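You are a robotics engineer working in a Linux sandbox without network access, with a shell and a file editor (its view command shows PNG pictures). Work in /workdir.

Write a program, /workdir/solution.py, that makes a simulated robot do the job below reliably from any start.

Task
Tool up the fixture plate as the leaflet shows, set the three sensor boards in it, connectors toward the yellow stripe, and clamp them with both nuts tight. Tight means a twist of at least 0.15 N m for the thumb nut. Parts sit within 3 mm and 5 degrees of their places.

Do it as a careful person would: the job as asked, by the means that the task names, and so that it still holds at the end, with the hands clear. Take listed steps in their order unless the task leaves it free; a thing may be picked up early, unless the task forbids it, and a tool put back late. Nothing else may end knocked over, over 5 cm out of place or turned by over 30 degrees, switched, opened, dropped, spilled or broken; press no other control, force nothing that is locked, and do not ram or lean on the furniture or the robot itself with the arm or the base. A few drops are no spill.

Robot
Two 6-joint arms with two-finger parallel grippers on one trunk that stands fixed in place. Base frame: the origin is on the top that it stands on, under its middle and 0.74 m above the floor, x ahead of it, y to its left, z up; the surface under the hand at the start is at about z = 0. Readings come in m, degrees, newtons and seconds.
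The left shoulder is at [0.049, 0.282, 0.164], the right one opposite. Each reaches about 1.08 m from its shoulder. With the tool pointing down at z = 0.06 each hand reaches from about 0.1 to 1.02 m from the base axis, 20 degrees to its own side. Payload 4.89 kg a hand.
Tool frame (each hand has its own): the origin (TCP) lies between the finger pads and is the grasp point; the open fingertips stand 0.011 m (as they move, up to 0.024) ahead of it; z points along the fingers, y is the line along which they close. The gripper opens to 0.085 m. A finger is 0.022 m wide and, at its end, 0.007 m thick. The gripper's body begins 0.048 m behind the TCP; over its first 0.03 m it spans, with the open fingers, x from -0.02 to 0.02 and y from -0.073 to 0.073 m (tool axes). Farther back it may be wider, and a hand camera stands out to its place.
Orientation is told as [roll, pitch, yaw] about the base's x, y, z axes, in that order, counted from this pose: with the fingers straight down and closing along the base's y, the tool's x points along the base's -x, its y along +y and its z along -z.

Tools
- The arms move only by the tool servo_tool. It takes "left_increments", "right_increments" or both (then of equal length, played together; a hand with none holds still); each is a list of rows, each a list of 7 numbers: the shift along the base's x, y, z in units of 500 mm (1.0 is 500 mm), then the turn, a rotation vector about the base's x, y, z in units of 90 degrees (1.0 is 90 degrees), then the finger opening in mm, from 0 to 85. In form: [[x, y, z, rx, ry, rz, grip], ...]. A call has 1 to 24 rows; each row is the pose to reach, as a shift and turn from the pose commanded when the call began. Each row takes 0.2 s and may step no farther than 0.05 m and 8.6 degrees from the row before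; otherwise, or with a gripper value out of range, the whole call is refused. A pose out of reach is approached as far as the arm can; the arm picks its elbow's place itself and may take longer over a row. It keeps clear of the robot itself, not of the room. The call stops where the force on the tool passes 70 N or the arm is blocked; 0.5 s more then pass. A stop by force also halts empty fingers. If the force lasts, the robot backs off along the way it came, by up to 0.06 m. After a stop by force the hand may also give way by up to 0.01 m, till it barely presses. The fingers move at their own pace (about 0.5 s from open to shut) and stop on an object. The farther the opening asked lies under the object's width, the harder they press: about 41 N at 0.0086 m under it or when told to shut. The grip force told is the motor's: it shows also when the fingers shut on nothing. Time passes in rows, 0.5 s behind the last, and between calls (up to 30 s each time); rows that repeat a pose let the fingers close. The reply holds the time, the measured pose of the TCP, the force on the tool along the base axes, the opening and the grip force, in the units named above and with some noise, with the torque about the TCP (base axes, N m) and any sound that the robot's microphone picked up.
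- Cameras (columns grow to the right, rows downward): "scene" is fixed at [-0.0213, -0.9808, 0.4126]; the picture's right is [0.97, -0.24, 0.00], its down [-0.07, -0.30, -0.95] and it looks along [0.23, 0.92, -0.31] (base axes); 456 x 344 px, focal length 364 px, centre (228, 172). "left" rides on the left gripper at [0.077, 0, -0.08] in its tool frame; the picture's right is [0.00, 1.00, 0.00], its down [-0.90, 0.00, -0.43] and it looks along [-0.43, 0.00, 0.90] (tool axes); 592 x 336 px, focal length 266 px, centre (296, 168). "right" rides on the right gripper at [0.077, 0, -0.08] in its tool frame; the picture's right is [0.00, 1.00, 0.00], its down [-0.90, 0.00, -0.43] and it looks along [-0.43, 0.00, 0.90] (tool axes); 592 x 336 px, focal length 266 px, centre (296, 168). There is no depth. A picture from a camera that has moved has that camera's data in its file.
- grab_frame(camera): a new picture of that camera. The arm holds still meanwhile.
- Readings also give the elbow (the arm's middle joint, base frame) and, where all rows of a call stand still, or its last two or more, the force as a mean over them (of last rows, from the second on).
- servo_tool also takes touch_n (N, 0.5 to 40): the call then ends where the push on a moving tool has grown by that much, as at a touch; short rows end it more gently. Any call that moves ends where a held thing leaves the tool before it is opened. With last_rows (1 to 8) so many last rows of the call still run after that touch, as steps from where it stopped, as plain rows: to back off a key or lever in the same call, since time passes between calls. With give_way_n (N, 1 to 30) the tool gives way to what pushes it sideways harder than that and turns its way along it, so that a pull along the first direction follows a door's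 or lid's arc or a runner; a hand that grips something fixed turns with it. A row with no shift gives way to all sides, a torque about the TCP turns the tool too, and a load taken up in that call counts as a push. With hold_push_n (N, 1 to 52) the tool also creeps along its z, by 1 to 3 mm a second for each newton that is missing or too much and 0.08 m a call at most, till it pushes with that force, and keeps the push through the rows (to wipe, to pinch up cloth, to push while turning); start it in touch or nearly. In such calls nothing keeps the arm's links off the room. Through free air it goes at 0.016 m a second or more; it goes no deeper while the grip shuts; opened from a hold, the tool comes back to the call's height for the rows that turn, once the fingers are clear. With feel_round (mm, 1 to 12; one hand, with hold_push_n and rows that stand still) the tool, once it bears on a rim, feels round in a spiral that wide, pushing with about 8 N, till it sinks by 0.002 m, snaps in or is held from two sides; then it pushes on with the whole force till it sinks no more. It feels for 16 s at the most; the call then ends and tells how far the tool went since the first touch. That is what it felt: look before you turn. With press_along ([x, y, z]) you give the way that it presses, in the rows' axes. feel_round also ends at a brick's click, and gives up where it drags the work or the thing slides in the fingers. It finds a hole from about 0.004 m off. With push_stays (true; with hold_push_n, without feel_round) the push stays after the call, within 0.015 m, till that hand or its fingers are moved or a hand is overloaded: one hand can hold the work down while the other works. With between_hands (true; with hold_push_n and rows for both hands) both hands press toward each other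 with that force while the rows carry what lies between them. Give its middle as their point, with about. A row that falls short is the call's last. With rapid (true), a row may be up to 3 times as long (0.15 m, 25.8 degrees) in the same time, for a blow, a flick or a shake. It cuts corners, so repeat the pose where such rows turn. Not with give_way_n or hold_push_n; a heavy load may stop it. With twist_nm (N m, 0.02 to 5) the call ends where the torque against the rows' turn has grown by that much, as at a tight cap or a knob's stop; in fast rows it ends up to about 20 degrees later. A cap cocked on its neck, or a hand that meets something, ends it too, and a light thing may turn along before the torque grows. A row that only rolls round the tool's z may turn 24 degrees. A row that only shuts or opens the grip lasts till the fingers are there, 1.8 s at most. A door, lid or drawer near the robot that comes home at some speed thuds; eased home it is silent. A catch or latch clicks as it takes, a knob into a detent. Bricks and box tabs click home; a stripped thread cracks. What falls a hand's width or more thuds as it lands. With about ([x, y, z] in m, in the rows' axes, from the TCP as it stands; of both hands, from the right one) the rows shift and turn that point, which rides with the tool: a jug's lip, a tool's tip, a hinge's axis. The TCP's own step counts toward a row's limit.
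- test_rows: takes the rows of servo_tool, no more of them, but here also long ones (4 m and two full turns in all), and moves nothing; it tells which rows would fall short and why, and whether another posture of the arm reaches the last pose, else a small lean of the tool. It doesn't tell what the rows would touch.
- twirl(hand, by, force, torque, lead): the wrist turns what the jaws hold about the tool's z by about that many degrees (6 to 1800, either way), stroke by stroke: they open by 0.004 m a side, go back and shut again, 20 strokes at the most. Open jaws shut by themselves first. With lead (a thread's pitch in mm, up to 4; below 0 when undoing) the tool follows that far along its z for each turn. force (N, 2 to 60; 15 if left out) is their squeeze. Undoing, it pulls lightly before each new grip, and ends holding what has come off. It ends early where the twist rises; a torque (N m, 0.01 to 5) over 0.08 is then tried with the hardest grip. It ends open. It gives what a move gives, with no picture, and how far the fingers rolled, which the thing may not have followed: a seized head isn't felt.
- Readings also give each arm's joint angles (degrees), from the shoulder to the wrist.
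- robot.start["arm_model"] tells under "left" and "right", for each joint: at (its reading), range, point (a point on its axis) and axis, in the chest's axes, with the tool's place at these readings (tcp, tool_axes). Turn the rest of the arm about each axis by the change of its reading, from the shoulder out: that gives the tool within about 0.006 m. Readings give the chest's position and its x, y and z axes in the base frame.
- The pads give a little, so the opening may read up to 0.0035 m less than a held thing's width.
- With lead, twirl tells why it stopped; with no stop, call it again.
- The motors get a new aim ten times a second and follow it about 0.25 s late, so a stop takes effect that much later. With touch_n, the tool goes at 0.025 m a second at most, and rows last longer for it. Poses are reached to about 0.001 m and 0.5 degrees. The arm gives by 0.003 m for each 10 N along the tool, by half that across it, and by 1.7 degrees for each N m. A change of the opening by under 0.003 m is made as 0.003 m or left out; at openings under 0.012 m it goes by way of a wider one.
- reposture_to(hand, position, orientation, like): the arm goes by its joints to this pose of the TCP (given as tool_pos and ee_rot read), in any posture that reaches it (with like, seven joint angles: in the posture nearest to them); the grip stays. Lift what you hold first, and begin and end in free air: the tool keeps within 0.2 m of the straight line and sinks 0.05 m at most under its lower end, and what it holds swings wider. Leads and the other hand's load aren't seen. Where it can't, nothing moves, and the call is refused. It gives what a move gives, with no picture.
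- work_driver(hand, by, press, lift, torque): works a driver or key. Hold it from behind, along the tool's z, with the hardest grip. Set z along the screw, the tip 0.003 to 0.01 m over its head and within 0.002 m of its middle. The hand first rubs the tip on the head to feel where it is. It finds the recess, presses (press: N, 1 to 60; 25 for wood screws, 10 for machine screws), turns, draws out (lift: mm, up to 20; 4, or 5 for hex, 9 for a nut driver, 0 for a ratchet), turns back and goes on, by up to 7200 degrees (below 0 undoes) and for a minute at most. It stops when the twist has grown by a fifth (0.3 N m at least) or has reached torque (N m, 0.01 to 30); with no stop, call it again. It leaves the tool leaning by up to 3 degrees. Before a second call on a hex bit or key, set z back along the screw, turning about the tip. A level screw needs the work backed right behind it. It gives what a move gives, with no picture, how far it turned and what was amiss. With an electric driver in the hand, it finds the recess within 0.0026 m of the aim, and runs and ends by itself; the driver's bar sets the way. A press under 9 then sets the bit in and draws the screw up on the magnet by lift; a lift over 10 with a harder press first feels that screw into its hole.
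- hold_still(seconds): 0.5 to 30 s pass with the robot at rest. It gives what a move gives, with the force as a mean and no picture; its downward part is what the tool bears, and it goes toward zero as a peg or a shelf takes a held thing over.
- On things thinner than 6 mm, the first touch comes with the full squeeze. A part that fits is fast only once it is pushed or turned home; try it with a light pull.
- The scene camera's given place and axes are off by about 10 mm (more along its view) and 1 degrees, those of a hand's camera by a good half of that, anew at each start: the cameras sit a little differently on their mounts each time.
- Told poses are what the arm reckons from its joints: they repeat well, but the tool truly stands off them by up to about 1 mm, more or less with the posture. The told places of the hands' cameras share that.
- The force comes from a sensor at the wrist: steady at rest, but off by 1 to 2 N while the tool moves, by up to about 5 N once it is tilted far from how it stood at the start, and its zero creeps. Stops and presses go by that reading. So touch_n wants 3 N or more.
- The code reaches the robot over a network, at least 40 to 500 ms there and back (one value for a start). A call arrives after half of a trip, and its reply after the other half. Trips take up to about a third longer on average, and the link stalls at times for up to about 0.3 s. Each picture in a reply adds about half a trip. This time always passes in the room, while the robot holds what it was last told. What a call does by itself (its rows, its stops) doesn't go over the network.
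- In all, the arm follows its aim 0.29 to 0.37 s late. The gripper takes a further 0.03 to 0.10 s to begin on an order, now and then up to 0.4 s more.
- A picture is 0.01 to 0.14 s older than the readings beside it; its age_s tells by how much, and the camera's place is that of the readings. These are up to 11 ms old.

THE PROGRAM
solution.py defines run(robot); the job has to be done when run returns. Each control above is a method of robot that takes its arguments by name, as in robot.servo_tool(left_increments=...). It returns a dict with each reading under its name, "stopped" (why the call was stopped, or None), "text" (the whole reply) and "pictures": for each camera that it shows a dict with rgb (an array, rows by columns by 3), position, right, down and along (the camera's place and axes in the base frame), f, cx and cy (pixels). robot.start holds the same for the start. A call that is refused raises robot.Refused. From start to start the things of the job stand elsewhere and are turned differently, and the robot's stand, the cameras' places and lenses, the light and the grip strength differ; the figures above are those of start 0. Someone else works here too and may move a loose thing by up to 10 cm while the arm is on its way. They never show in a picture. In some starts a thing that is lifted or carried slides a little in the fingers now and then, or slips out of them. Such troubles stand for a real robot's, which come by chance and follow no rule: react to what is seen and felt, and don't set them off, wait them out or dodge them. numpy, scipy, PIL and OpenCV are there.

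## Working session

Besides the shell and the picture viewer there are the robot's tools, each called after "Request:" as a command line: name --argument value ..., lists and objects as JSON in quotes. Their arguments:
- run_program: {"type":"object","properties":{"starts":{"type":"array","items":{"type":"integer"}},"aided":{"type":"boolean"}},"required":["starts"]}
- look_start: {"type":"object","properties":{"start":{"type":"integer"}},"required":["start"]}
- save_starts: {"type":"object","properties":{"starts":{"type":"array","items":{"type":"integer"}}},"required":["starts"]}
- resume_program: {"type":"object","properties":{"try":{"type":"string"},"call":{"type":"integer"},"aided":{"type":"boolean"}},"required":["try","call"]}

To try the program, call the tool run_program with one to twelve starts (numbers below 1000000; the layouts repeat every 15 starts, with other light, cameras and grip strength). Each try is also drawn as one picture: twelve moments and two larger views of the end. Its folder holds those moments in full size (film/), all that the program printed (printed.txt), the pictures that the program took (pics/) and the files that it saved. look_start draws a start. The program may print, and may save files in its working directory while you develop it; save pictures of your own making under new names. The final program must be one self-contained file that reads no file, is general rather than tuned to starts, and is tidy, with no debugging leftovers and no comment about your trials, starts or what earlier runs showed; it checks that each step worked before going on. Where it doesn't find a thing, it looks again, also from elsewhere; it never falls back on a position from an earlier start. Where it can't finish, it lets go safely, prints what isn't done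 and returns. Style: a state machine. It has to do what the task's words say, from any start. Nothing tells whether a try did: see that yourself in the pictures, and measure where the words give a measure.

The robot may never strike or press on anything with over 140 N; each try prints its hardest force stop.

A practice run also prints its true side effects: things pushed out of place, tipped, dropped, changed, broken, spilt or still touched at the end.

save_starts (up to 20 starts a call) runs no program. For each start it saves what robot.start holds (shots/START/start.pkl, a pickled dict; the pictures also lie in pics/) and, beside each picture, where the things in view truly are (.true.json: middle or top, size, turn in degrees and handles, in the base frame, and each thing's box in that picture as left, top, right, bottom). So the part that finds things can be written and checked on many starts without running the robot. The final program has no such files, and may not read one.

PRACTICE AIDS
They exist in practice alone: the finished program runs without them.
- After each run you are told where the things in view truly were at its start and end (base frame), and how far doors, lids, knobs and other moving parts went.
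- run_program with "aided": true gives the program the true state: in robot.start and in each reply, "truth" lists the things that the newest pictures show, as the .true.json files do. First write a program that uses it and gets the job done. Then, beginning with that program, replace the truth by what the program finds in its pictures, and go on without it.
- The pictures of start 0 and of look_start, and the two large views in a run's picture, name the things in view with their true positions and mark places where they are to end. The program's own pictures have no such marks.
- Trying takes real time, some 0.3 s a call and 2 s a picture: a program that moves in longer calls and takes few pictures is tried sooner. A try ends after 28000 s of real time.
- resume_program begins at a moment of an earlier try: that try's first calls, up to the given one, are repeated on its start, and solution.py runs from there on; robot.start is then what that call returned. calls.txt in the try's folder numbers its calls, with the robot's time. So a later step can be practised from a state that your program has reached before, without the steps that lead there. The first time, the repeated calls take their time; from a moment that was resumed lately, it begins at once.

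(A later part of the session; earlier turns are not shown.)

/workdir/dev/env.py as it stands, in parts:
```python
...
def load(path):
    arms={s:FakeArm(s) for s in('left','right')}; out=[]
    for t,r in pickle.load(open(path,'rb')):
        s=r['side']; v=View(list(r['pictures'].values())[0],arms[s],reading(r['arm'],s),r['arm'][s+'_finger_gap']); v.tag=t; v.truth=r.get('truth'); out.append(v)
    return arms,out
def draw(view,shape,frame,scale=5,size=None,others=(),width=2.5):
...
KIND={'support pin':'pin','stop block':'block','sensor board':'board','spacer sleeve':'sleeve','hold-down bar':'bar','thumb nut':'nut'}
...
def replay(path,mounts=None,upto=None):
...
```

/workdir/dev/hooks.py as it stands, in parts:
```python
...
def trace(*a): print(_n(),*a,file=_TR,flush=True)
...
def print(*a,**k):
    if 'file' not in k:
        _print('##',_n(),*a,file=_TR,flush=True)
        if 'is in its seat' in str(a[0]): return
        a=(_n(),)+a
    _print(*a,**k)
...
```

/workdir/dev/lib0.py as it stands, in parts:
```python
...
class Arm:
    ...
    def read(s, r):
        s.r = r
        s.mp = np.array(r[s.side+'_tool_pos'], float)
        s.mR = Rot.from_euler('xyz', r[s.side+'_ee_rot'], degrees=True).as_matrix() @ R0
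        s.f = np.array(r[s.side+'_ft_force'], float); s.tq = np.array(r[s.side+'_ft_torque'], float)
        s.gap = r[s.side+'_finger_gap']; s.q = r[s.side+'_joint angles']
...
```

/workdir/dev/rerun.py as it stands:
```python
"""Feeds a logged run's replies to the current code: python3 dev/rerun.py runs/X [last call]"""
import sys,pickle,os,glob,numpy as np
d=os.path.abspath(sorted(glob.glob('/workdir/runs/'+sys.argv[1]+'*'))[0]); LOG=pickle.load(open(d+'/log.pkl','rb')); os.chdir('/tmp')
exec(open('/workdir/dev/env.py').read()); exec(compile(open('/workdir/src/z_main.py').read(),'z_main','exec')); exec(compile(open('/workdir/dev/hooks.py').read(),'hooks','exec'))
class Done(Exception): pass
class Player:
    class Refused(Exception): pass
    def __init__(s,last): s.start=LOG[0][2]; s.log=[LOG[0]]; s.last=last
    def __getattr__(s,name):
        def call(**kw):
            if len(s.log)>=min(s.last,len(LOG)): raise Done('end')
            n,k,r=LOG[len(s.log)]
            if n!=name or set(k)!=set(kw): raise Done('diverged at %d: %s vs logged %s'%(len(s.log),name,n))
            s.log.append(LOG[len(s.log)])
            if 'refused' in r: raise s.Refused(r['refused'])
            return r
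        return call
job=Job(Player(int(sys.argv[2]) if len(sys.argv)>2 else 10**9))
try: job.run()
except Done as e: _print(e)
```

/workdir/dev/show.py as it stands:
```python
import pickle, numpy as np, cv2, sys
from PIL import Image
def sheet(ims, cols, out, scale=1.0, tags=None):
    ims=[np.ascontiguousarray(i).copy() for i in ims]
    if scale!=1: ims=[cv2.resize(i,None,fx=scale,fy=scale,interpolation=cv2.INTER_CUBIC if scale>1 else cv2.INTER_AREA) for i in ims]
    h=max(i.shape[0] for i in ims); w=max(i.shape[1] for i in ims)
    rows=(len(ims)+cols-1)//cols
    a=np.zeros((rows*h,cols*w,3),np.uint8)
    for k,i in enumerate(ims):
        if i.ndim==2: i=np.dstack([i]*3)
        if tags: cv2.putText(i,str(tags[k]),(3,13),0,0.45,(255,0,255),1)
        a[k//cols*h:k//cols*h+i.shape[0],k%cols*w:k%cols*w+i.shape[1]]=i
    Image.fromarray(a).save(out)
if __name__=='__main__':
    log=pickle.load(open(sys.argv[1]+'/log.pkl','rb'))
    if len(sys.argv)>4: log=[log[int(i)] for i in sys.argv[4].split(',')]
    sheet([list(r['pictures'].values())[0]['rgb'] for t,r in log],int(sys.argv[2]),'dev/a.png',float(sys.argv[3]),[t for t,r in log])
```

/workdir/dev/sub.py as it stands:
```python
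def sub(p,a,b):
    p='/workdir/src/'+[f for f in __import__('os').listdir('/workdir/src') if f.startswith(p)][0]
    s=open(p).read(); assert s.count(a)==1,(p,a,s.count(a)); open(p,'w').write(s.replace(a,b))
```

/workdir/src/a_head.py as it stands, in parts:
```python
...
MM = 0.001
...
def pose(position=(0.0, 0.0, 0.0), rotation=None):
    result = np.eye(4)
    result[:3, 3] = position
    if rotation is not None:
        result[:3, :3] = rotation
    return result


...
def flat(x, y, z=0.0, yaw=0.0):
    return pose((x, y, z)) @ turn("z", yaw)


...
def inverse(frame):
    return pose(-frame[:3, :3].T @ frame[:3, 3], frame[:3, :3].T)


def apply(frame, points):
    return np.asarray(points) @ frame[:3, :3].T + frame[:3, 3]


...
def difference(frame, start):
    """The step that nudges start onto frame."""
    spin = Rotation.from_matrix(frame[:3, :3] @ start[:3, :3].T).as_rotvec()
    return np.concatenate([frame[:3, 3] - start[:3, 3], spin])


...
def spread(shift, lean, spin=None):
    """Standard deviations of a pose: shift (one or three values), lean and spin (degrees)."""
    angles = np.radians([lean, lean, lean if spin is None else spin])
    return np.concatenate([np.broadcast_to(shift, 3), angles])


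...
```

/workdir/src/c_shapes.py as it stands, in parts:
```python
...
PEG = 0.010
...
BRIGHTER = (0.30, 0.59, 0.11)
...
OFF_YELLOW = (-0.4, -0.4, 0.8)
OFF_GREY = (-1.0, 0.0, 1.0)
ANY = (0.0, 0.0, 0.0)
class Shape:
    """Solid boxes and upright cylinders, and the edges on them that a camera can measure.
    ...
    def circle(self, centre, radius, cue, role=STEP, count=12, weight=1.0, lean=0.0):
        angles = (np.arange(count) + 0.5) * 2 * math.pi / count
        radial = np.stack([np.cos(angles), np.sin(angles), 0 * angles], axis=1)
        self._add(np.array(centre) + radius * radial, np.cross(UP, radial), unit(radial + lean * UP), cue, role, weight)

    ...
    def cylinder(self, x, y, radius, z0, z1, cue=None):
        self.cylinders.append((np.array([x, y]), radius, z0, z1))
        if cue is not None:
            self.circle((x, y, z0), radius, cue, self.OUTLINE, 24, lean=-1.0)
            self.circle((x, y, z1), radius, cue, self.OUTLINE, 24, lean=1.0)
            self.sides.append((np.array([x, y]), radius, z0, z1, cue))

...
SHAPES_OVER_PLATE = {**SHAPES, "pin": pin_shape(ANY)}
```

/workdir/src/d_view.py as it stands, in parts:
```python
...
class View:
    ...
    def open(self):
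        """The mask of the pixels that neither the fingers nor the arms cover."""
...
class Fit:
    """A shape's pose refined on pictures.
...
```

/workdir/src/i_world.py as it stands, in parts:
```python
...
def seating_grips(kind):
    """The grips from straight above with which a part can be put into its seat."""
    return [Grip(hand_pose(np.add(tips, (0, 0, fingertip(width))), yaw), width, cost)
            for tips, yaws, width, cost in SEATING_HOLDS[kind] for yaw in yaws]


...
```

View /workdir/runs/022_start0/film.png

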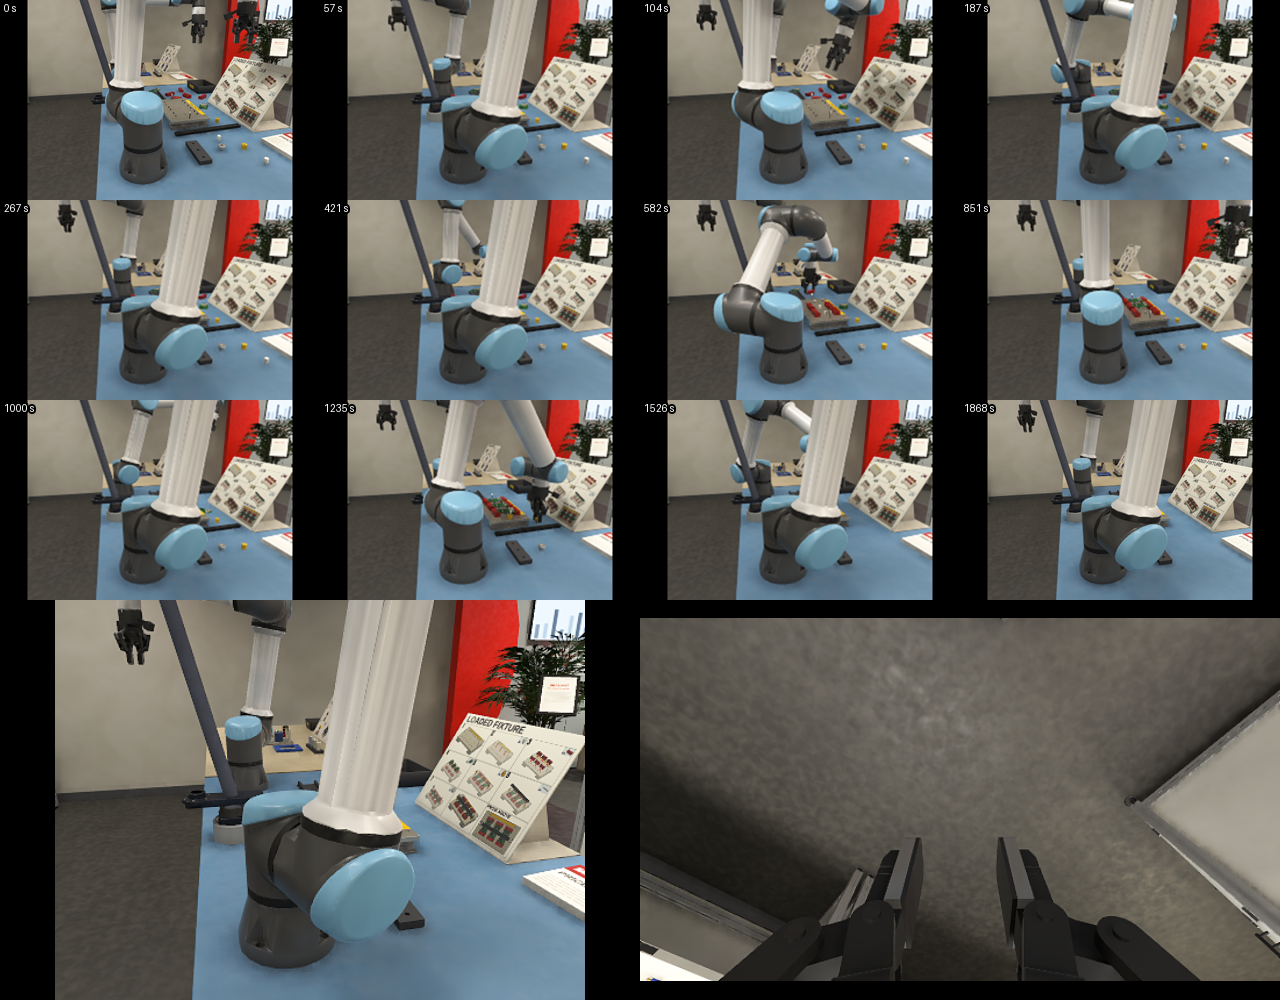

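```bash
cd /workdir && cut -c1-150 runs/022_start0/trace.txt | sed -n '1,75p'
```

```text
44 survey 4.1s 
78 calibrate 3.4s 
78 take_stock 13.0s block(355.1 311.7 -0.0|y115.4 t0.0) bar(367.9 -235.3 -0.1|y93.0 t0.0) block(114.2 295.0 0.2|y6.6 t0.0) block(368.7 204.2 -0.1|y-11
78 choose  pin (368.5 -318.6 -0.0|y-0.0 t0.0) left w14 o24 lean0 c0+0 -> SEAT (304.6 -122.0 32.0|y60.1 t0.0)
80     measure_loose 1 views sup 0.88 n 31 [-0.1 -1.7 -0.0|0.0 0.0 0.0]
80 approach  
82     lower [-0.2 -0.4 0.0|0.0 0.1 0.1] [-0.7  0.8 -0.2] 
83 grasp  gap 14.0 F [-0.8  1.   0.2] 
85 carry  gap 14.0 F [-0.4  0.4  0.4] 
86     measure_held sup 0.96 n 11 [-3.1 0.0 2.1|-0.0 -4.6 0.0]
86     measure_plate sup 0.94 n 91 [0.6 -0.3 0.0|0.0 0.0 0.1]
90     lower [0.6 0.4 13.0|-0.1 -0.3 0.1] [-0.3  0.8  0.8] stopped in row 4 (left hand): 
91     sits False sup 0.89 n 10 [0.5 0.3 7.0|-0.2 0.6 0.0]
## 91 A pin stopped 7.0 mm above its seat.
91     measure_held sup 0.73 n 8 [2.9 -0.0 0.1|0.0 -0.1 0.0]
91     measure_plate sup 0.94 n 72 [0.7 -0.2 0.0|0.0 0.0 -0.0]
96     lower [-0.3 -1.0 8.1|-0.2 0.0 -0.3] [-0.3 -3.9  0.9] stopped in row 4 (left hand): 
97     sits True sup 0.76 n 9 [0.3 0.1 0.5|0.1 0.2 -0.0]
97 insert  gap 14.0 F [-0.3 -3.9  0.9] stopped in row 4 (left hand): the force on the tool changed by as much as was asked; the commanded pose now lie
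99 release  
100     sits True sup 0.88 n 22 [-0.0 0.0 -1.3|-0.2 -0.1 -0.0]
## 100 A pin is in its seat.
100 verify  
100 choose  pin (441.4 -493.2 -0.0|y-0.0 t0.0) right w14 o24 lean0 c12+0 -> SEAT (304.5 -40.0 32.0|y60.1 t0.0)
107     measure_loose 1 views sup 0.91 n 34 [0.1 -0.2 -0.0|-0.0 -0.0 -0.0]
107 approach  
109     lower [0.3 -0.3 0.3|0.2 -0.1 0.0] [ 0.5 -0.6  1. ] 
110 grasp  gap 13.6 F [ 0.5 -0.7  1. ] 
113 carry  gap 13.6 F [-0.1 -0.8  0.8] 
114     measure_held sup 0.96 n 11 [-2.0 -0.0 2.6|0.0 -3.1 -0.0]
114     measure_plate sup 0.89 n 85 [0.1 0.2 0.0|0.0 0.0 -0.0]
118     lower [0.6 -0.0 13.1|0.3 0.0 -0.2] [-0.4  0.   0.9] stopped in row 3 (right hand):
119     sits False sup 0.84 n 10 [0.4 0.1 7.0|-0.1 0.9 0.0]
## 119 A pin stopped 7.1 mm above its seat.
119     measure_held sup 0.72 n 8 [2.5 -0.0 0.0|0.0 0.1 0.0]
119     measure_plate sup 0.88 n 66 [0.3 0.3 0.0|0.0 0.0 -0.1]
124     lower [-0.4 -0.6 6.9|0.1 0.1 0.3] [-0.2 -1.2  0.5] stopped in row 3 (right hand):
124 insert  gap 13.6 F [-0.2 -1.2  0.5] stopped in row 3 (right hand): the force on the tool changed by as much as was asked; the commanded pose now l
126 release  
127     sits True sup 0.94 n 24 [0.1 0.1 -1.7|-0.3 0.6 -0.0]
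## 127 A pin is in its seat.
127 verify  
127 choose 1.6s pin (59.5 -296.4 -0.0|y0.0 t0.0) left w14 o24 lean30 c52+4 -> ASIDE (150.0 -100.0 0.0|y-90.0 t0.0)
137     measure_loose 1 views sup 0.95 n 38 [-0.1 1.4 0.0|-0.0 0.0 -0.0]
137 inspect  
137 choose 1.5s pin (59.4 -295.0 -0.0|y0.0 t0.0) left w14 o24 lean30 c42+4 -> ASIDE (150.0 -100.0 0.0|y-90.0 t0.0)
140     measure_loose 1 views sup 0.88 n 31 [0.7 0.4 -0.0|-0.0 0.0 -0.0]
140 approach  
142     lower [0.1 0.4 0.1|0.2 0.2 0.1] [-0.7 -0.3  1.1] 
143 grasp  gap 13.6 F [-0.4 -0.5  1. ] 
146 carry  gap 13.6 F [-0.4  0.   0.4] 
147     lower [0.2 -0.0 4.2|-0.0 0.2 -0.0] [ 0.4 -1.1  1.8] stopped in row 9 (left hand): 
149 set_down  gap 23.6 F [-0.8 -0.5  0.4] 
149 choose  pin (150.0 -100.0 0.0|y-90.0 t0.0) left w14 o24 lean0 c0+0 -> SEAT (304.4 42.0 32.0|y-59.9 t0.0)
151     measure_loose 1 views sup 0.94 n 34 [-0.2 -1.0 -0.0|-0.0 0.0 0.0]
151 approach  
153     lower [0.1 -0.1 -0.0|-0.2 -0.2 0.1] [-0.9  0.5  0.3] 
154 grasp  gap 14.0 F [-0.9 -0.1  0.7] 
156 carry  gap 14.0 F [-0.9  0.3  0.5] 
157     measure_held sup 0.97 n 11 [-3.1 0.0 2.1|-0.0 -4.6 0.0]
157     measure_plate sup 0.95 n 92 [0.8 -0.5 0.0|0.0 0.0 0.0]
161     lower [-0.2 -0.3 13.9|0.2 0.1 0.1] [-0.2 -0.9  1.1] stopped in row 3 (left hand): 
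162     sits False sup 0.97 n 12 [0.1 -0.2 7.5|0.6 -0.2 -0.0]
## 162 A pin stopped 7.9 mm above its seat.
162     measure_held sup 0.78 n 9 [2.1 0.0 0.0|-0.0 0.1 -0.0]
162     measure_plate sup 0.97 n 75 [0.8 -0.3 0.0|0.0 0.0 0.0]
167     lower [0.2 -0.2 6.7|0.1 0.1 0.1] [-0.4  1.2  1.5] stopped in row 3 (left hand): 
167 insert  gap 14.0 F [-0.4  1.2  1.5] stopped in row 3 (left hand): the force on the tool changed by as much as was asked; the commanded pose now li
169 release  
170     sits True sup 0.69 n 17 [-0.3 -0.2 -0.6|-0.2 0.2 -0.0]
## 170 A pin is in its seat.
170 verify  
170 choose  block (458.3 386.9 0.2|y-7.8 t0.0) left w60 o69 lean0 c0+3 -> SEAT (257.1 -122.1 42.0|y0.1 t0.0)
172     measure_loose 1 views sup 0.93 n 106 [2.0 0.6 -0.1|-0.0 -0.0 0.5]
172 approach  
```

```bash
cd /workdir && ls -la --time-style=full-iso solution.py runs/022_start0/film.png | cut -c30-; grep -v -E "approach|release|verify|in its seat| grasp| carry| insert" runs/022_start0/trace.txt | cut -c1-125 | sed -E 's/stopped in row.*//; s/measure_//; s/ +/ /g' | awk '$1>170 || $1=="##"' | sed -n '7,175p' | grep -v -E "lower \[-?0\.[0-9] -?0\.[0-9] -?0\.[0-9]\|"
```

```text
408 1970-01-01 00:00:00.000000000 +0000 runs/022_start0/film.png
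256 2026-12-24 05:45:43.906473952 +0000 solution.py
179 plate sup 0.99 n 44 [0.9 -0.0 0.0|0.0 0.0 -0.0]
182 lower [0.8 -0.3 5.6|0.1 0.1 0.1] [-0.3 0.3 2. ] 
185 sits True sup 0.92 n 85 [0.3 -0.0 -0.6|-0.1 0.5 -0.1]
185 choose block (368.7 204.2 -0.1|y-117.1 t0.0) left w60 o69 lean0 c0+1 -> SEAT (352.1 -122.0 42.0|y-179.9 t0.0)
187 loose 1 views sup 0.94 n 105 [0.7 -1.0 -0.1|0.0 -0.0 -0.3]
194 held sup 0.90 n 77 [-0.4 0.1 -0.4|-0.0 -0.2 0.2]
194 plate sup 0.85 n 43 [0.2 0.2 0.0|0.0 0.0 0.0]
198 lower [0.4 -0.2 5.5|-0.2 -0.1 -0.1] [-0.4 0.4 1.5] 
201 sits True sup 0.96 n 87 [0.3 -0.2 -1.1|0.1 -0.2 -0.0]
201 choose block (450.8 247.1 0.3|y-164.1 t0.0) left w60 o69 lean0 c1+2 -> SEAT (352.0 -40.0 42.0|y-179.9 t0.0)
203 loose 1 views sup 0.95 n 105 [1.1 -0.8 -0.1|0.0 -0.0 1.3]
209 held sup 0.92 n 78 [-0.4 0.0 0.3|-0.0 -0.1 0.1]
209 plate sup 0.94 n 46 [0.6 0.2 0.0|0.0 0.0 -0.1]
213 lower [0.1 -0.4 5.8|0.1 -0.2 -0.1] [-0.3 0.3 0.8] 
216 sits True sup 0.95 n 86 [0.2 -0.1 -0.6|0.2 -0.7 -0.2]
216 choose block (538.9 201.7 0.2|y126.8 t0.0) left w60 o69 lean0 c3+3 -> SEAT (257.0 -40.1 42.0|y0.1 t0.0)
218 loose 1 views sup 0.93 n 104 [1.3 0.8 -0.1|-0.0 -0.0 -0.4]
225 held sup 0.90 n 77 [-0.2 0.1 0.6|0.0 -0.0 -0.3]
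225 plate sup 0.96 n 33 [1.0 0.0 0.0|0.0 0.0 0.0]
229 lower [-0.1 -0.5 6.0|-0.2 0.1 -0.0] [-0.9 -0.1 0.8] 
232 sits True sup 0.97 n 88 [-0.2 -0.3 -0.2|-0.2 0.4 -0.1]
232 choose block (355.1 311.7 -0.0|y115.4 t0.0) right w60 o69 lean0 c13+4 -> SEAT (256.9 41.9 42.0|y0.1 t0.0)
242 loose 1 views sup 0.85 n 97 [0.8 -0.8 -0.1|0.0 0.0 -0.5]
249 held sup 0.78 n 66 [0.0 -0.0 0.2|0.0 0.3 0.1]
249 plate sup 1.00 n 44 [0.8 0.0 0.0|0.0 0.0 -0.0]
253 lower [0.7 0.3 5.8|-0.1 -0.2 0.2] [ 0.5 -0.2 1.4] 
256 sits True sup 0.90 n 84 [0.4 0.4 -1.1|0.3 0.6 0.4]
256 choose block (114.2 295.0 0.2|y6.6 t0.0) right w26 o36 lean0 c53+6 -> SEAT (351.9 42.0 42.0|y-179.9 t0.0)
260 loose 1 views sup 0.86 n 97 [1.4 -0.3 -0.1|-0.0 0.0 -0.7]
269 held sup 0.82 n 73 [-1.2 0.0 1.1|-0.0 -0.2 -0.3]
269 plate sup 0.93 n 76 [0.2 -0.5 0.0|0.0 0.0 -0.0]
273 lower [-0.1 -0.4 5.3|-0.2 0.1 -0.2] [-0.1 -1.3 1.3] 
276 sits True sup 0.89 n 90 [-0.4 -1.3 -2.0|-0.9 -0.1 -0.2]
276 choose 2.5s board (478.5 54.1 -0.2|y59.9 t2.0) right w11 o20 lean2 c17+2 -> ASIDE (450.0 180.0 0.0|y75.0 t0.0)
288 loose 3 views sup 0.86 n 348 [0.4 -0.0 0.2|0.3 -2.0 0.9]
288 inspect 1.3s 
288 choose 2.3s board (478.9 54.0 0.0|y60.8 t0.0) right w11 o20 lean0 c21+2 -> ASIDE (450.0 180.0 0.0|y75.0 t0.0)
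292 loose 1 views sup 0.86 n 113 [0.3 -0.6 -0.1|-0.0 0.0 -0.1]
300 lower [0.5 0.3 3.9|0.1 -0.0 -0.2] [ 0.1 -0.9 1.2] 
302 set_down gap 20.8 F [-0.2 -1.3 -0.3] 
302 choose board (450.0 180.0 0.0|y75.0 t0.0) right w32 o42 lean0 c3+19 -> SEAT (304.5 -40.0 56.0|y0.1 t0.0)
305 loose 1 views sup 0.84 n 114 [-0.0 0.9 -0.1|0.0 -0.0 -0.1]
311 held sup 0.93 n 90 [-0.8 0.1 0.8|-0.0 -0.4 0.2]
311 plate sup 0.87 n 52 [0.1 -0.4 0.0|0.0 0.0 0.0]
315 lower [-0.0 -0.2 5.3|0.0 -0.1 -0.2] [-0.2 -1. 1.2] 
318 sits True sup 0.96 n 127 [0.2 -0.1 -1.7|0.4 -1.2 -0.1]
318 choose 1.7s board (176.5 78.0 0.1|y-68.8 t0.5) right w11 o20 lean0 c19+3 -> ASIDE (140.0 100.0 0.0|y-90.0 t0.0)
326 loose 3 views sup 0.86 n 346 [1.7 -0.8 -0.1|-0.4 0.3 0.1]
326 inspect 1.2s 
326 choose 1.6s board (178.1 77.3 0.0|y-68.6 t0.0) right w11 o20 lean0 c21+3 -> ASIDE (140.0 100.0 0.0|y-90.0 t0.0)
328 loose 1 views sup 0.81 n 106 [0.1 0.2 -0.1|0.0 0.0 0.1]
338 lower [0.1 0.2 4.3|0.1 0.1 0.2] [-0.2 -0.7 1.3] 
340 set_down gap 20.8 F [-0.2 -1.2 -0.2] 
340 choose board (140.0 100.0 0.0|y-90.0 t0.0) right w32 o42 lean0 c3+21 -> SEAT (304.4 42.0 56.0|y0.1 t0.0)
343 loose 1 views sup 0.82 n 111 [-0.5 -0.3 -0.1|0.0 0.0 0.3]
350 held sup 0.94 n 91 [-0.8 -0.1 0.7|-0.0 -0.5 -0.1]
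350 plate sup 0.96 n 47 [0.6 -0.3 0.0|0.0 0.0 -0.0]
354 lower [-0.3 -0.2 5.4|0.3 -0.2 -0.1] [-0.7 -0.6 1.8] 
357 sits True sup 0.96 n 117 [-0.2 -0.1 -1.9|0.4 -1.0 0.0]
357 choose board (285.7 454.3 3.2|y42.2 t2.0) right w11 o20 lean16 c27+3 -> ASIDE (390.0 300.0 0.0|y30.0 t0.0)
374 loose 3 views sup 0.81 n 332 [1.2 0.7 -2.9|-1.3 -1.4 0.6]
374 inspect 1.5s 
374 choose board (286.8 454.9 0.2|y42.8 t0.0) left w32 o42 lean14 c37+3 -> ASIDE (390.0 300.0 0.0|y0.0 t0.0)
378 loose 1 views sup 0.97 n 131 [0.6 0.9 -0.2|-0.0 0.0 -0.2]
386 lower [0.5 0.1 3.9|-0.1 0.3 0.0] [-0.6 0.9 1.2] 
388 set_down gap 41.6 F [-0.7 1. -1. ] 
388 choose board (390.0 300.0 0.0|y0.0 t0.0) left w32 o42 lean0 c0+42 -> SEAT (304.6 -122.0 56.0|y0.1 t0.0)
390 loose 1 views sup 0.89 n 121 [0.1 0.1 -0.1|0.0 -0.0 0.0]
396 recover 
## 396 A board slipped out of the fingers.
398 dropped 
398 choose 
413 search 2.2s bar(367.9 -235.3 -0.1|y93.0 t0.0) nut(346.5 -381.6 -0.0|y-0.0 t0.0) nut(407.9 -64.0 -0.0|y-0.0 t0.0) sleeve(4
413 choose 
## 413 Looking all over the table for a board.
461 search 6.2s bar(367.9 -235.3 -0.1|y93.0 t0.0) nut(346.5 -381.6 -0.0|y-0.0 t0.0) nut(407.9 -64.0 -0.0|y-0.0 t0.0) sleeve(4
461 choose board (453.8 -3.5 2.2|y-59.0 t1.7) right w32 o42 lean1 c1+42 -> SEAT (304.6 -122.0 56.0|y0.1 t0.0)
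464 loose 1 views sup 0.89 n 120 [1.1 1.1 -2.2|-1.5 0.7 0.0]
470 held sup 0.86 n 73 [0.2 0.1 0.3|0.0 0.2 -0.2]
470 plate sup 0.66 n 57 [-0.1 0.1 0.0|0.0 0.0 -0.1]
474 lower [-0.2 -0.4 6.4|-0.2 -0.2 0.1] [ 0.4 -0.9 1.2] 
477 sits True sup 0.95 n 114 [-0.5 -0.1 -0.9|0.3 0.1 0.2]
477 choose sleeve (431.2 -393.8 -0.0|y0.0 t0.0) right w18 o27 lean0 c0+0 -> SEAT (304.6 -177.0 42.0|y-179.9 t0.0)
479 loose 1 views sup 0.90 n 50 [-0.1 1.0 -0.0|0.0 0.0 -0.0]
485 held sup 0.89 n 26 [-2.0 -0.0 1.4|-0.0 -3.6 -0.0]
485 plate sup 0.83 n 84 [-0.5 -0.0 0.0|0.0 0.0 -0.0]
489 lower [0.6 -0.1 43.0|-0.0 0.1 0.1] [ 0. -0.5 1.5] 
490 sits False sup 0.16 n 6 [-0.2 -0.2 5.5|0.4 -0.3 0.0]
## 490 A sleeve stopped 37.0 mm above its seat.
490 held sup 0.66 n 18 [2.5 -0.0 0.1|0.0 -3.5 -0.0]
490 plate sup 0.81 n 74 [-0.5 -0.0 0.0|0.0 0.0 0.0]
495 lower [1.1 0.3 33.1|-0.1 0.0 -0.0] [ 0.8 -1. 0.9] 
496 sits False sup 0.28 n 8 [-0.3 -0.3 4.7|0.5 -0.2 0.0]
## 496 A sleeve stopped 27.1 mm above its seat.
496 held sup 0.29 n 13 [0.0 0.0 0.0|0.0 0.0 0.0]
496 plate sup 0.80 n 67 [-0.5 0.3 0.0|0.0 0.0 0.0]
501 lower [-0.5 -0.1 45.1|-0.0 0.4 0.0] [ 0.1 0.3 -1.2] 
502 sits False sup 0.37 n 8 [0.0 -0.8 -1.4|1.3 0.1 0.0]
## 502 A sleeve stopped 39.1 mm above its seat.
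502 held sup 0.21 n 6 [0.0 0.0 0.0|0.0 0.0 0.0]
502 plate sup 0.79 n 65 [-0.5 0.3 0.0|0.0 0.0 -0.0]
507 lower [-0.6 0.1 47.0|-0.2 0.4 0.0] [-0.3 -0.3 -0.5] 
508 sits False sup 0.22 n 4 [-0.3 -0.5 8.9|0.9 -0.6 0.0]
## 508 A sleeve stopped 41.0 mm above its seat.
## 508 A sleeve did not go into its seat.
510 recover 
513 lower [0.9 0.0 4.5|0.2 0.1 -0.0] [ 0. -1.2 1.3] 
515 set_down gap 28.4 F [ 0. -1.1 -0.1] 
515 choose sleeve (380.0 -310.0 0.0|y150.0 t0.0) right w18 o27 lean0 c0+0 -> SEAT (304.6 -177.0 42.0|y-179.9 t0.0)
517 loose 1 views sup 0.91 n 51 [0.5 0.1 -0.0|0.0 0.0 -0.0]
523 held sup 0.85 n 24 [-2.4 0.0 0.8|-0.0 -4.2 0.0]
523 plate sup 0.82 n 80 [-0.5 -0.1 0.0|0.0 0.0 -0.0]
527 lower [-0.9 0.0 5.5|-0.1 0.1 -0.2] [-0.7 -0.3 2.2] 
530 sits True sup 0.95 n 26 [-0.4 -0.2 -2.2|-0.4 -0.1 -0.0]
530 choose sleeve (449.3 -156.3 -0.0|y-0.0 t0.0) right w18 o27 lean0 c0+0 -> SEAT (304.3 97.0 42.0|y-164.9 t0.0)
532 loose 1 views sup 0.82 n 45 [0.6 0.1 -0.0|-0.0 0.0 0.0]
538 held sup 0.73 n 20 [-0.7 -0.1 0.1|0.0 -0.1 -0.0]
538 plate sup 0.90 n 92 [0.0 0.1 0.0|0.0 0.0 -0.1]
542 lower [0.3 0.0 5.7|-0.1 -0.1 0.2] [ 0.1 -1. 1.2] 
545 sits True sup 0.93 n 26 [-0.3 -0.1 -1.9|-0.3 -0.1 -0.0]
545 choose bar (367.9 -235.3 -0.1|y93.0 t0.0) right w22 o30 lean0 c20+4 -> SEAT (304.5 -40.0 58.0|y-179.9 t0.0)
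551 loose 2 views sup 0.88 n 264 [1.6 0.3 -0.0|0.0 -0.0 -0.0]
551 inspect 
551 choose bar (369.5 -235.1 -0.1|y93.0 t0.0) right w22 o30 lean0 c17+4 -> SEAT (304.5 -40.0 58.0|y-179.9 t0.0)
553 loose 1 views sup 0.69 n 66 [-0.1 -0.1 -0.0|-0.0 0.0 -0.1]
560 held sup 0.76 n 37 [0.5 -0.1 0.0|0.0 0.3 -0.1]
560 plate sup 0.97 n 66 [0.2 -0.0 0.0|0.0 0.0 0.0]
564 lower [0.1 0.4 5.7|0.1 0.0 -0.1] [ 0.1 -1. -1.7] 
567 sits True sup 0.50 n 43 [0.2 -0.2 -1.0|-0.2 0.4 -0.2]
567 choose nut (346.5 -381.6 -0.0|y-0.0 t0.0) left w25 o35 lean0 c12+0 -> SEAT (304.6 -177.0 73.0|y-74.9 t0.0)
577 loose 1 views sup 0.63 n 28 [-0.3 1.1 -0.0|0.0 0.0 0.0]
583 held sup 0.68 n 19 [-0.1 0.0 -0.1|-0.0 -0.2 0.0]
583 plate sup 0.94 n 64 [0.5 0.1 0.0|0.0 0.0 0.0]
587 lower [-0.0 0.4 12.3|0.2 -0.1 -0.1] [-0.5 0.4 1.2] 
590 screw_down gap 38.4 F [-0.8 0.6 0.1] the twist at the wrist rose to the torque asked for
593 sits True sup 0.71 n 36 [0.2 -0.4 -0.9|-1.3 0.6 0.0]
593 choose nut (407.9 -64.0 -0.0|y-0.0 t0.0) left w25 o35 lean0 c27+3 -> ASIDE (430.0 -230.0 0.0|y-15.0 t0.0)
604 loose 3 views sup 0.82 n 100 [-0.4 -0.4 -0.0|0.0 0.0 0.0]
604 inspect 1.0s 
604 choose 1.1s nut (407.6 -64.4 -0.0|y-0.0 t0.0) left w25 o35 lean0 c31+3 -> ASIDE (430.0 -230.0 0.0|y-15.0 t0.0)
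609 loose 1 views sup 0.72 n 34 [0.8 -0.3 0.0|-0.0 0.0 -0.0]
618 lower [0.3 -0.1 3.6|0.1 0.1 -0.1] [-0.9 -0.6 1.3] 
620 set_down gap 35.2 F [-0.9 0.3 0.2] 
620 choose nut (430.0 -230.0 0.0|y-15.0 t0.0) left w25 o35 lean0 c0+4 -> SEAT (304.3 97.0 73.0|y-59.9 t0.0)
622 loose 1 views sup 0.67 n 32 [0.5 0.9 0.0|-0.0 0.0 -0.0]
629 held sup 0.68 n 22 [-1.9 0.0 1.6|-0.0 -3.3 0.0]
629 plate sup 0.99 n 84 [0.5 -0.4 0.0|0.0 0.0 0.0]
633 lower [0.6 -0.1 12.0|0.0 -0.2 -0.0] [-0.3 1.1 0.6] 
636 screw_down gap 38.4 F [-1.5 1. 0. ] the twist at the wrist rose to the torque asked for
639 sits True sup 0.69 n 37 [0.9 -0.4 -2.1|1.6 1.3 -0.0]
```

```bash
cd /workdir && ls -ld --time-style=full-iso runs/01[6-9]* runs/02* dev/x6.py | cut -c33-100 | awk '{print $2,$3,$4,$5}' | cut -c1-70; cat > dev/times.py <<'E'
import pickle,sys,glob,collections
d=sorted(glob.glob('/workdir/runs/'+sys.argv[1]+'*'))[0]; log=pickle.load(open(d+'/log.pkl','rb'))
T=[];t=0
for n,k,r in log: t=r.get('time_s',t); T.append(t)
S=collections.Counter();C=collections.Counter();P=collections.Counter();prev=1
for l in open(d+'/trace.txt'):
    w=l.split()
    if w[0]!='##' and l[len(w[0])+1]!=' ':
        n=int(w[0]); S[w[1]]+=T[n-1]-T[prev-1]; C[w[1]]+=1; P[w[1]]+=sum(e[0]=='grab_frame' for e in log[prev:n]); prev=n
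print({k:(C[k],round(S[k]),P[k]) for k in S})
E
python3 dev/times.py 022; python3 - <<'E'
import pickle
log=pickle.load(open('/workdir/runs/022_start0/log.pkl','rb'))
for i in range(390,399):
    n,k,r=log[i]; print(i,n,len(k.get('left_increments',[])),r.get('time_s'),r.get('left_tool_pos'),r.get('left_finger_gap'),r.get('stopped'),{a:b for a,b in r.items() if not a.startswith(('left_','right_','chest')) and a not in('text','truth','pictures','stopped','time_s')})
print(log[88][2]['stopped']); print([log[i][2]['time_s'] for i in range(86,100) if 'time_s' in log[i][2]])
E
```

```text
05:01:00.271136228 +0000 dev/x6.py 
04:39:21.396683192 +0000 runs/016_start0 
04:44:38.188696554 +0000 runs/017_start0 
04:50:09.012710507 +0000 runs/018_start0 
05:00:36.288736965 +0000 runs/019_start0 
05:00:29.264736668 +0000 runs/019_start1 
05:02:11.548740983 +0000 runs/020_start2 
05:02:51.380742663 +0000 runs/020_start3 
05:02:50.456742624 +0000 runs/020_start4 
05:02:31.164741810 +0000 runs/020_start5 
05:03:02.248743121 +0000 runs/020_start6 
05:03:09.712743436 +0000 runs/020_start7 
05:03:01.612743094 +0000 runs/020_start8 
05:06:02.848750738 +0000 runs/021_start10 
05:05:44.348749958 +0000 runs/021_start11 
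05:05:45.677841647 +0000 runs/021_start12 
05:05:55.112750412 +0000 runs/021_start13 
05:06:01.496750681 +0000 runs/021_start14 
05:05:43.984749943 +0000 runs/021_start2 
05:06:05.524750851 +0000 runs/021_start5 
05:05:46.148750034 +0000 runs/021_start9 
06:19:13.616935934 +0000 runs/022_start0 
{'survey': (1, 97, 18), 'calibrate': (1, 101, 12), 'take_stock': (1, 0, 0), 'choose': (33, 0, 0), 'approach': (24, 262, 24), 'grasp': (24, 153, 0), 'carry': (24, 183, 0), 'insert': (18, 187, 26), 'release': (17, 65, 0), 'verify': (17, 0, 17), 'inspect': (6, 215, 15), 'set_down': (6, 53, 0), 'recover': (2, 4, 0), 'dropped': (1, 4, 0), 'search': (2, 156, 24), 'screw_down': (2, 325, 0), 'retighten': (1, 46, 0), 'finish': (1, 17, 0)}
390 servo_tool 3 930.3 [0.4093, 0.3, 0.0577] 0.0416 None {"left joints allow a turn about the tool's z of": [170.0, -170.0]}
391 servo_tool 8 932.9 [0.4095, 0.3, 0.0272] 0.0416 None {"left joints allow a turn about the tool's z of": [170.0, -170.0]}
392 servo_tool 1 934.3 [0.4095, 0.2999, 0.0271] 0.032 None {"left joints allow a turn about the tool's z of": [170.0, -170.0]}
393 servo_tool 2 935.7 [0.4091, 0.3, 0.0425] 0.032 None {"left joints allow a turn about the tool's z of": [170.0, -170.0]}
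394 servo_tool 20 940.8 [0.3912, -0.018, 0.1097] 0.032 None {"left joints allow a turn about the tool's z of": [210.0, -130.0]}
395 servo_tool 10 942.8 [0.3407, -0.0998, 0.1096] 0.0 stopped in row 6 (left hand): the held thing left the tool; the commanded pose is now the measured one {"left joints allow a turn about the tool's z of": [220.0, -120.0], 'stopped in row 6 (left hand)': 'the held thing left the tool; the commanded pose is now the measured one'}
396 servo_tool 4 945.3 [0.3407, -0.1, 0.1097] 0.0 None {"left joints allow a turn about the tool's z of": [220.0, -120.0]}
397 servo_tool 4 947.1 [0.3403, -0.0996, 0.1599] 0.0 None {"left joints allow a turn about the tool's z of": [220.0, -120.0]}
398 servo_tool 6 949.4 [0.3581, -0.1009, 0.2167] 0.0852 None {"left joints allow a turn about the tool's z of": [210.0, -130.0]}
stopped in row 4 (left hand): the force on the tool changed by as much as was asked; the commanded pose now lies on the row's line, as far along as the tool got
[228.0, 229.9, 231.5, 233.1, 234.9, 236.3, 238.7, 240.2, 241.8, 244.8, 246.5]
```

```bash
cd /workdir && cat >> dev/env.py <<'E'
def tryrun(name):
    d=sorted(glob.glob('/workdir/runs/'+name+'*'))[0]; mounts,PP=pickle.load(open(d+'/cal.pkl','rb'))
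    log,arms,V=replay(d+'/log.pkl',mounts); return log,arms,{v.call+1:v for v in V},PP
def tframe(u):
    kind=KIND[u['name']]; return flat(*u['centre'],u['yaw']+90)@pose((0,0,-(u['size'][2]/2 if kind!='board' else 0.0063)))
def tnear(v,kind,p):
    c=[u for u in v.truth or [] if KIND.get(u['name'])==kind]
    return min(c,key=lambda u:np.linalg.norm(np.subtract(u['centre'],p))) if c else None
def crop(v,shape,frame,scale=5,half=32,others=()):
    im=draw(v,shape,frame,scale,(2*half,2*half),others); return im
E
python3 - <<'E'
exec(open('/workdir/dev/env.py').read())
log,arms,V,PP=tryrun('022'); ims=[]
for c,kind in ((86,'pin'),(114,'pin'),(157,'pin'),(485,'sleeve'),(523,'sleeve'),(538,'sleeve'),(583,'nut'),(629,'nut')):
    v=V[c]; held=inverse(seating_grips(kind)[0].tool); u=tnear(v,kind,v.tool[:3,3])
    nom=v.tool@held; print(c,kind,v.arm.side,u and (np.round((v.tool[:3,:3].T@(np.array(u['centre'])-apply(nom,[0,0,u['size'][2]/2])))*1000,1),u['tilt'],u['size']))
    ims.append(crop(v,SHAPES_OVER_PLATE[kind],nom,4,42))
sheet(ims,4,'dev/a.png')
E
```

```text
86 pin left (array([-2. ,  0.4,  1. ]), 0, [0.014, 0.014, 0.024])
114 pin right (array([ 0.9, -0.2, -0.1]), 0, [0.014, 0.014, 0.024])
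157 pin left (array([0.2, 0.2, 0.4]), 0, [0.014, 0.014, 0.024])
485 sleeve right (array([ 0.3,  0.1, -0.5]), 0, [0.018, 0.018, 0.019])
523 sleeve right (array([ 0. ,  0.2, -0.9]), 1, [0.018, 0.018, 0.019])
538 sleeve right (array([ 0.1,  0.2, -0.2]), 0, [0.018, 0.018, 0.019])
583 nut left (array([-0.1,  0.2, -0.1]), 0, [0.026, 0.026, 0.02])
629 nut left (array([-0.3,  0.5,  0.7]), 1, [0.026, 0.026, 0.02])
```

View /workdir/dev/a.png

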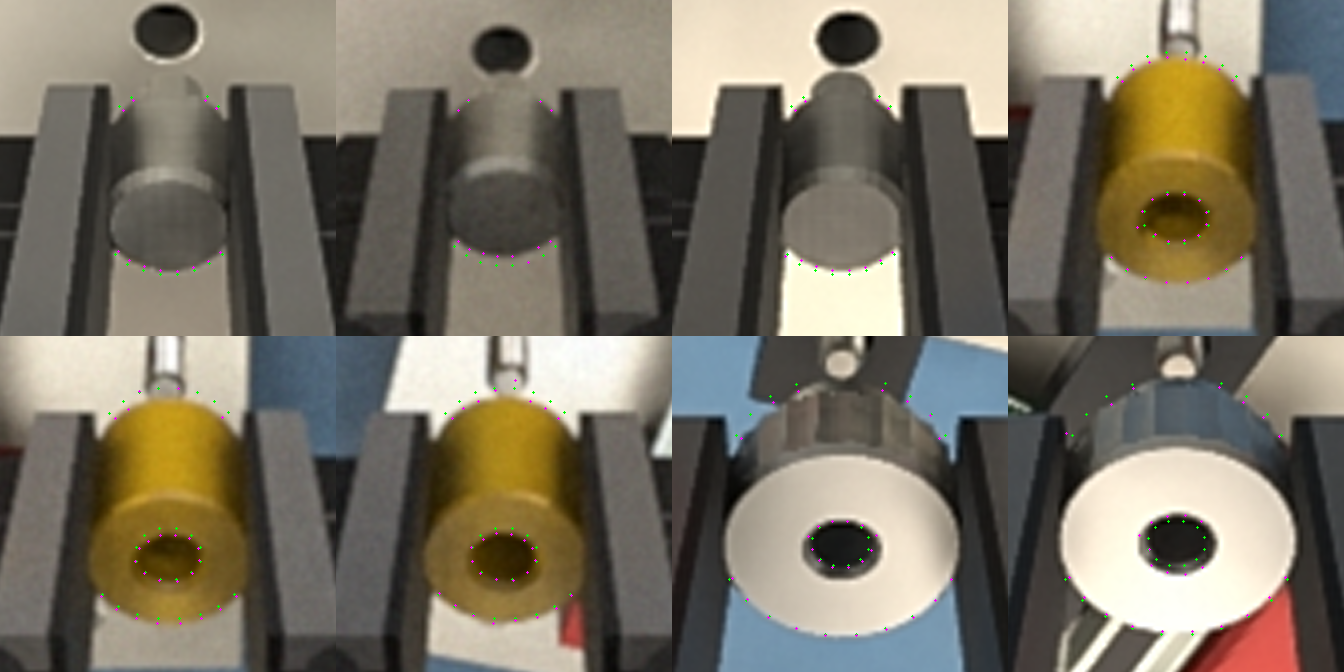

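```bash
cd /workdir
python3 - <<'E'
exec(open('/workdir/dev/env.py').read())
log,arms,V,PP=tryrun('022')
def mk(kind,c,cue):
    s=Shape()
    if kind=='pin': s.cylinder(0,0,0.0036,0,PEG); s.cylinder(0,0,0.007,PEG+c,0.024-c,cue)
    if kind=='sleeve': s.cylinder(0,0,0.009,c,0.019-c,OFF_YELLOW); s.circle((0,0,0.019),0.0036,BRIGHTER)
    if kind=='nut': s.cylinder(0,0,0.008,0,0.008); s.cylinder(0,0,0.0126,0.008+c,0.020-c,ANY); s.circle((0,0,0.020),0.0033,BRIGHTER,weight=2.0)
    return s
for kind,calls in (('pin',(86,114,157)),('sleeve',(485,523,538)),('nut',(583,629))):
  for c in (0,0.5,1.0,1.5):
    o=[]
    for k in calls:
        v=V[k]; held=inverse(seating_grips(kind)[0].tool); sh=mk(kind,c*MM,ANY)
        f=Fit(sh,v.tool@held,[v],np.r_[2*MM,0.5*MM,0.1*MM,np.radians([0.1,8,0.1])],(4,3,2,1.5),pivot=v.tool); d=difference(inverse(v.tool)@f.frame,held)
        o.append('%.2f x%.1f p%.1f'%(f.support,d[0]*1000,np.degrees(d[4])))
    print(kind,c,o)
for kind,calls in (('pin',(80,107,151)),('sleeve',(479,517,532)),('nut',(577,609,622))):
  for c in (0,0.5,1.0,1.5):
    o=[]
    for k in calls:
        v=V[k]; u=tnear(v,kind,v.tool[:3,3]); sh=mk(kind,c*MM,OFF_GREY)
        f=Fit(sh,flat(*u['centre'][:2]),[v],spread((3*MM,3*MM,0.1*MM),0.05),(5,4,3,2,1.5))
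        o.append('%.2f %s'%(f.support,((f.frame[:2,3]-u['centre'][:2])*1000).round(1)))
    print(kind,c,o)
print(V[80].truth[0])
E
```

```text
pin 0 ['0.94 x-2.9 p-9.5', '0.88 x-1.8 p-8.6', '0.85 x-3.0 p-9.7']
pin 0.5 ['0.97 x-1.5 p-4.7', '0.97 x-0.8 p-4.9', '0.98 x-1.6 p-5.0']
pin 1.0 ['0.94 x-0.3 p0.0', '0.99 x0.9 p1.5', '0.94 x-0.3 p0.1']
pin 1.5 ['0.77 x-1.7 p-2.5', '0.79 x0.3 p0.9', '0.70 x-0.7 p-0.6']
sleeve 0 ['0.81 x-1.4 p-6.2', '0.80 x-2.0 p-6.1', '0.70 x-1.5 p-2.0']
sleeve 0.5 ['0.83 x-0.8 p-1.6', '0.84 x-1.4 p-1.2', '0.82 x-1.3 p-1.4']
sleeve 1.0 ['0.74 x-0.5 p-0.6', '0.75 x-1.1 p0.3', '0.81 x-1.1 p-0.6']
sleeve 1.5 ['0.64 x0.1 p0.8', '0.63 x-0.5 p1.1', '0.65 x-1.0 p-0.1']
nut 0 ['0.77 x-0.2 p-0.5', '0.66 x0.3 p-0.9']
nut 0.5 ['0.82 x-1.2 p-3.1', '0.68 x-0.6 p-3.3']
nut 1.0 ['0.82 x-1.9 p-5.0', '0.76 x-1.4 p-5.1']
nut 1.5 ['0.78 x-2.7 p-6.8', '0.73 x-2.0 p-6.5']
pin 0 ['0.89 [-1.6 -0.3]', '0.93 [ 0.5 -0.4]', '0.95 [-0.2  0. ]']
pin 0.5 ['0.94 [-1.5 -0.2]', '0.95 [ 0.6 -0.4]', '0.95 [-0.2 -0.1]']
pin 1.0 ['0.92 [-1.4 -0. ]', '0.88 [ 0.9 -0.5]', '0.90 [-0.2 -0.4]']
pin 1.5 ['0.87 [-1.2  0.2]', '0.91 [ 1.1 -0.6]', '0.85 [-0.2 -0.8]']
sleeve 0 ['0.89 [0.1 0.2]', '0.91 [-0.5  0.1]', '0.81 [-0.2 -0.2]']
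sleeve 0.5 ['0.88 [0.1 0.3]', '0.92 [-0.6  0.2]', '0.82 [-0.3 -0.3]']
sleeve 1.0 ['0.85 [0.  0.4]', '0.88 [-0.6  0.2]', '0.82 [-0.3 -0.3]']
sleeve 1.5 ['0.79 [0.1 0.2]', '0.82 [-0.4  0.1]', '0.77 [-0.3 -0.3]']
nut 0 ['0.69 [-0.9  1.5]', '0.79 [ 0.4 -0.8]', '0.72 [-0.5 -0.4]']
nut 0.5 ['0.70 [-0.7  1.3]', '0.82 [ 0.  -0.8]', '0.73 [-0.7 -0.4]']
nut 1.0 ['0.71 [-0.7  1. ]', '0.79 [ 0.  -0.9]', '0.72 [-0.9 -0.4]']
nut 1.5 ['0.75 [-0.7  0.8]', '0.77 [ 0.2 -0.8]', '0.72 [-0.7 -0.4]']
{'name': 'support pin', 'centre': [0.06, -0.296, 0.012], 'size': [0.014, 0.014, 0.024], 'yaw': -142.0, 'tilt': 0, 'foot_top_z': [0.0, 0.024]}
```

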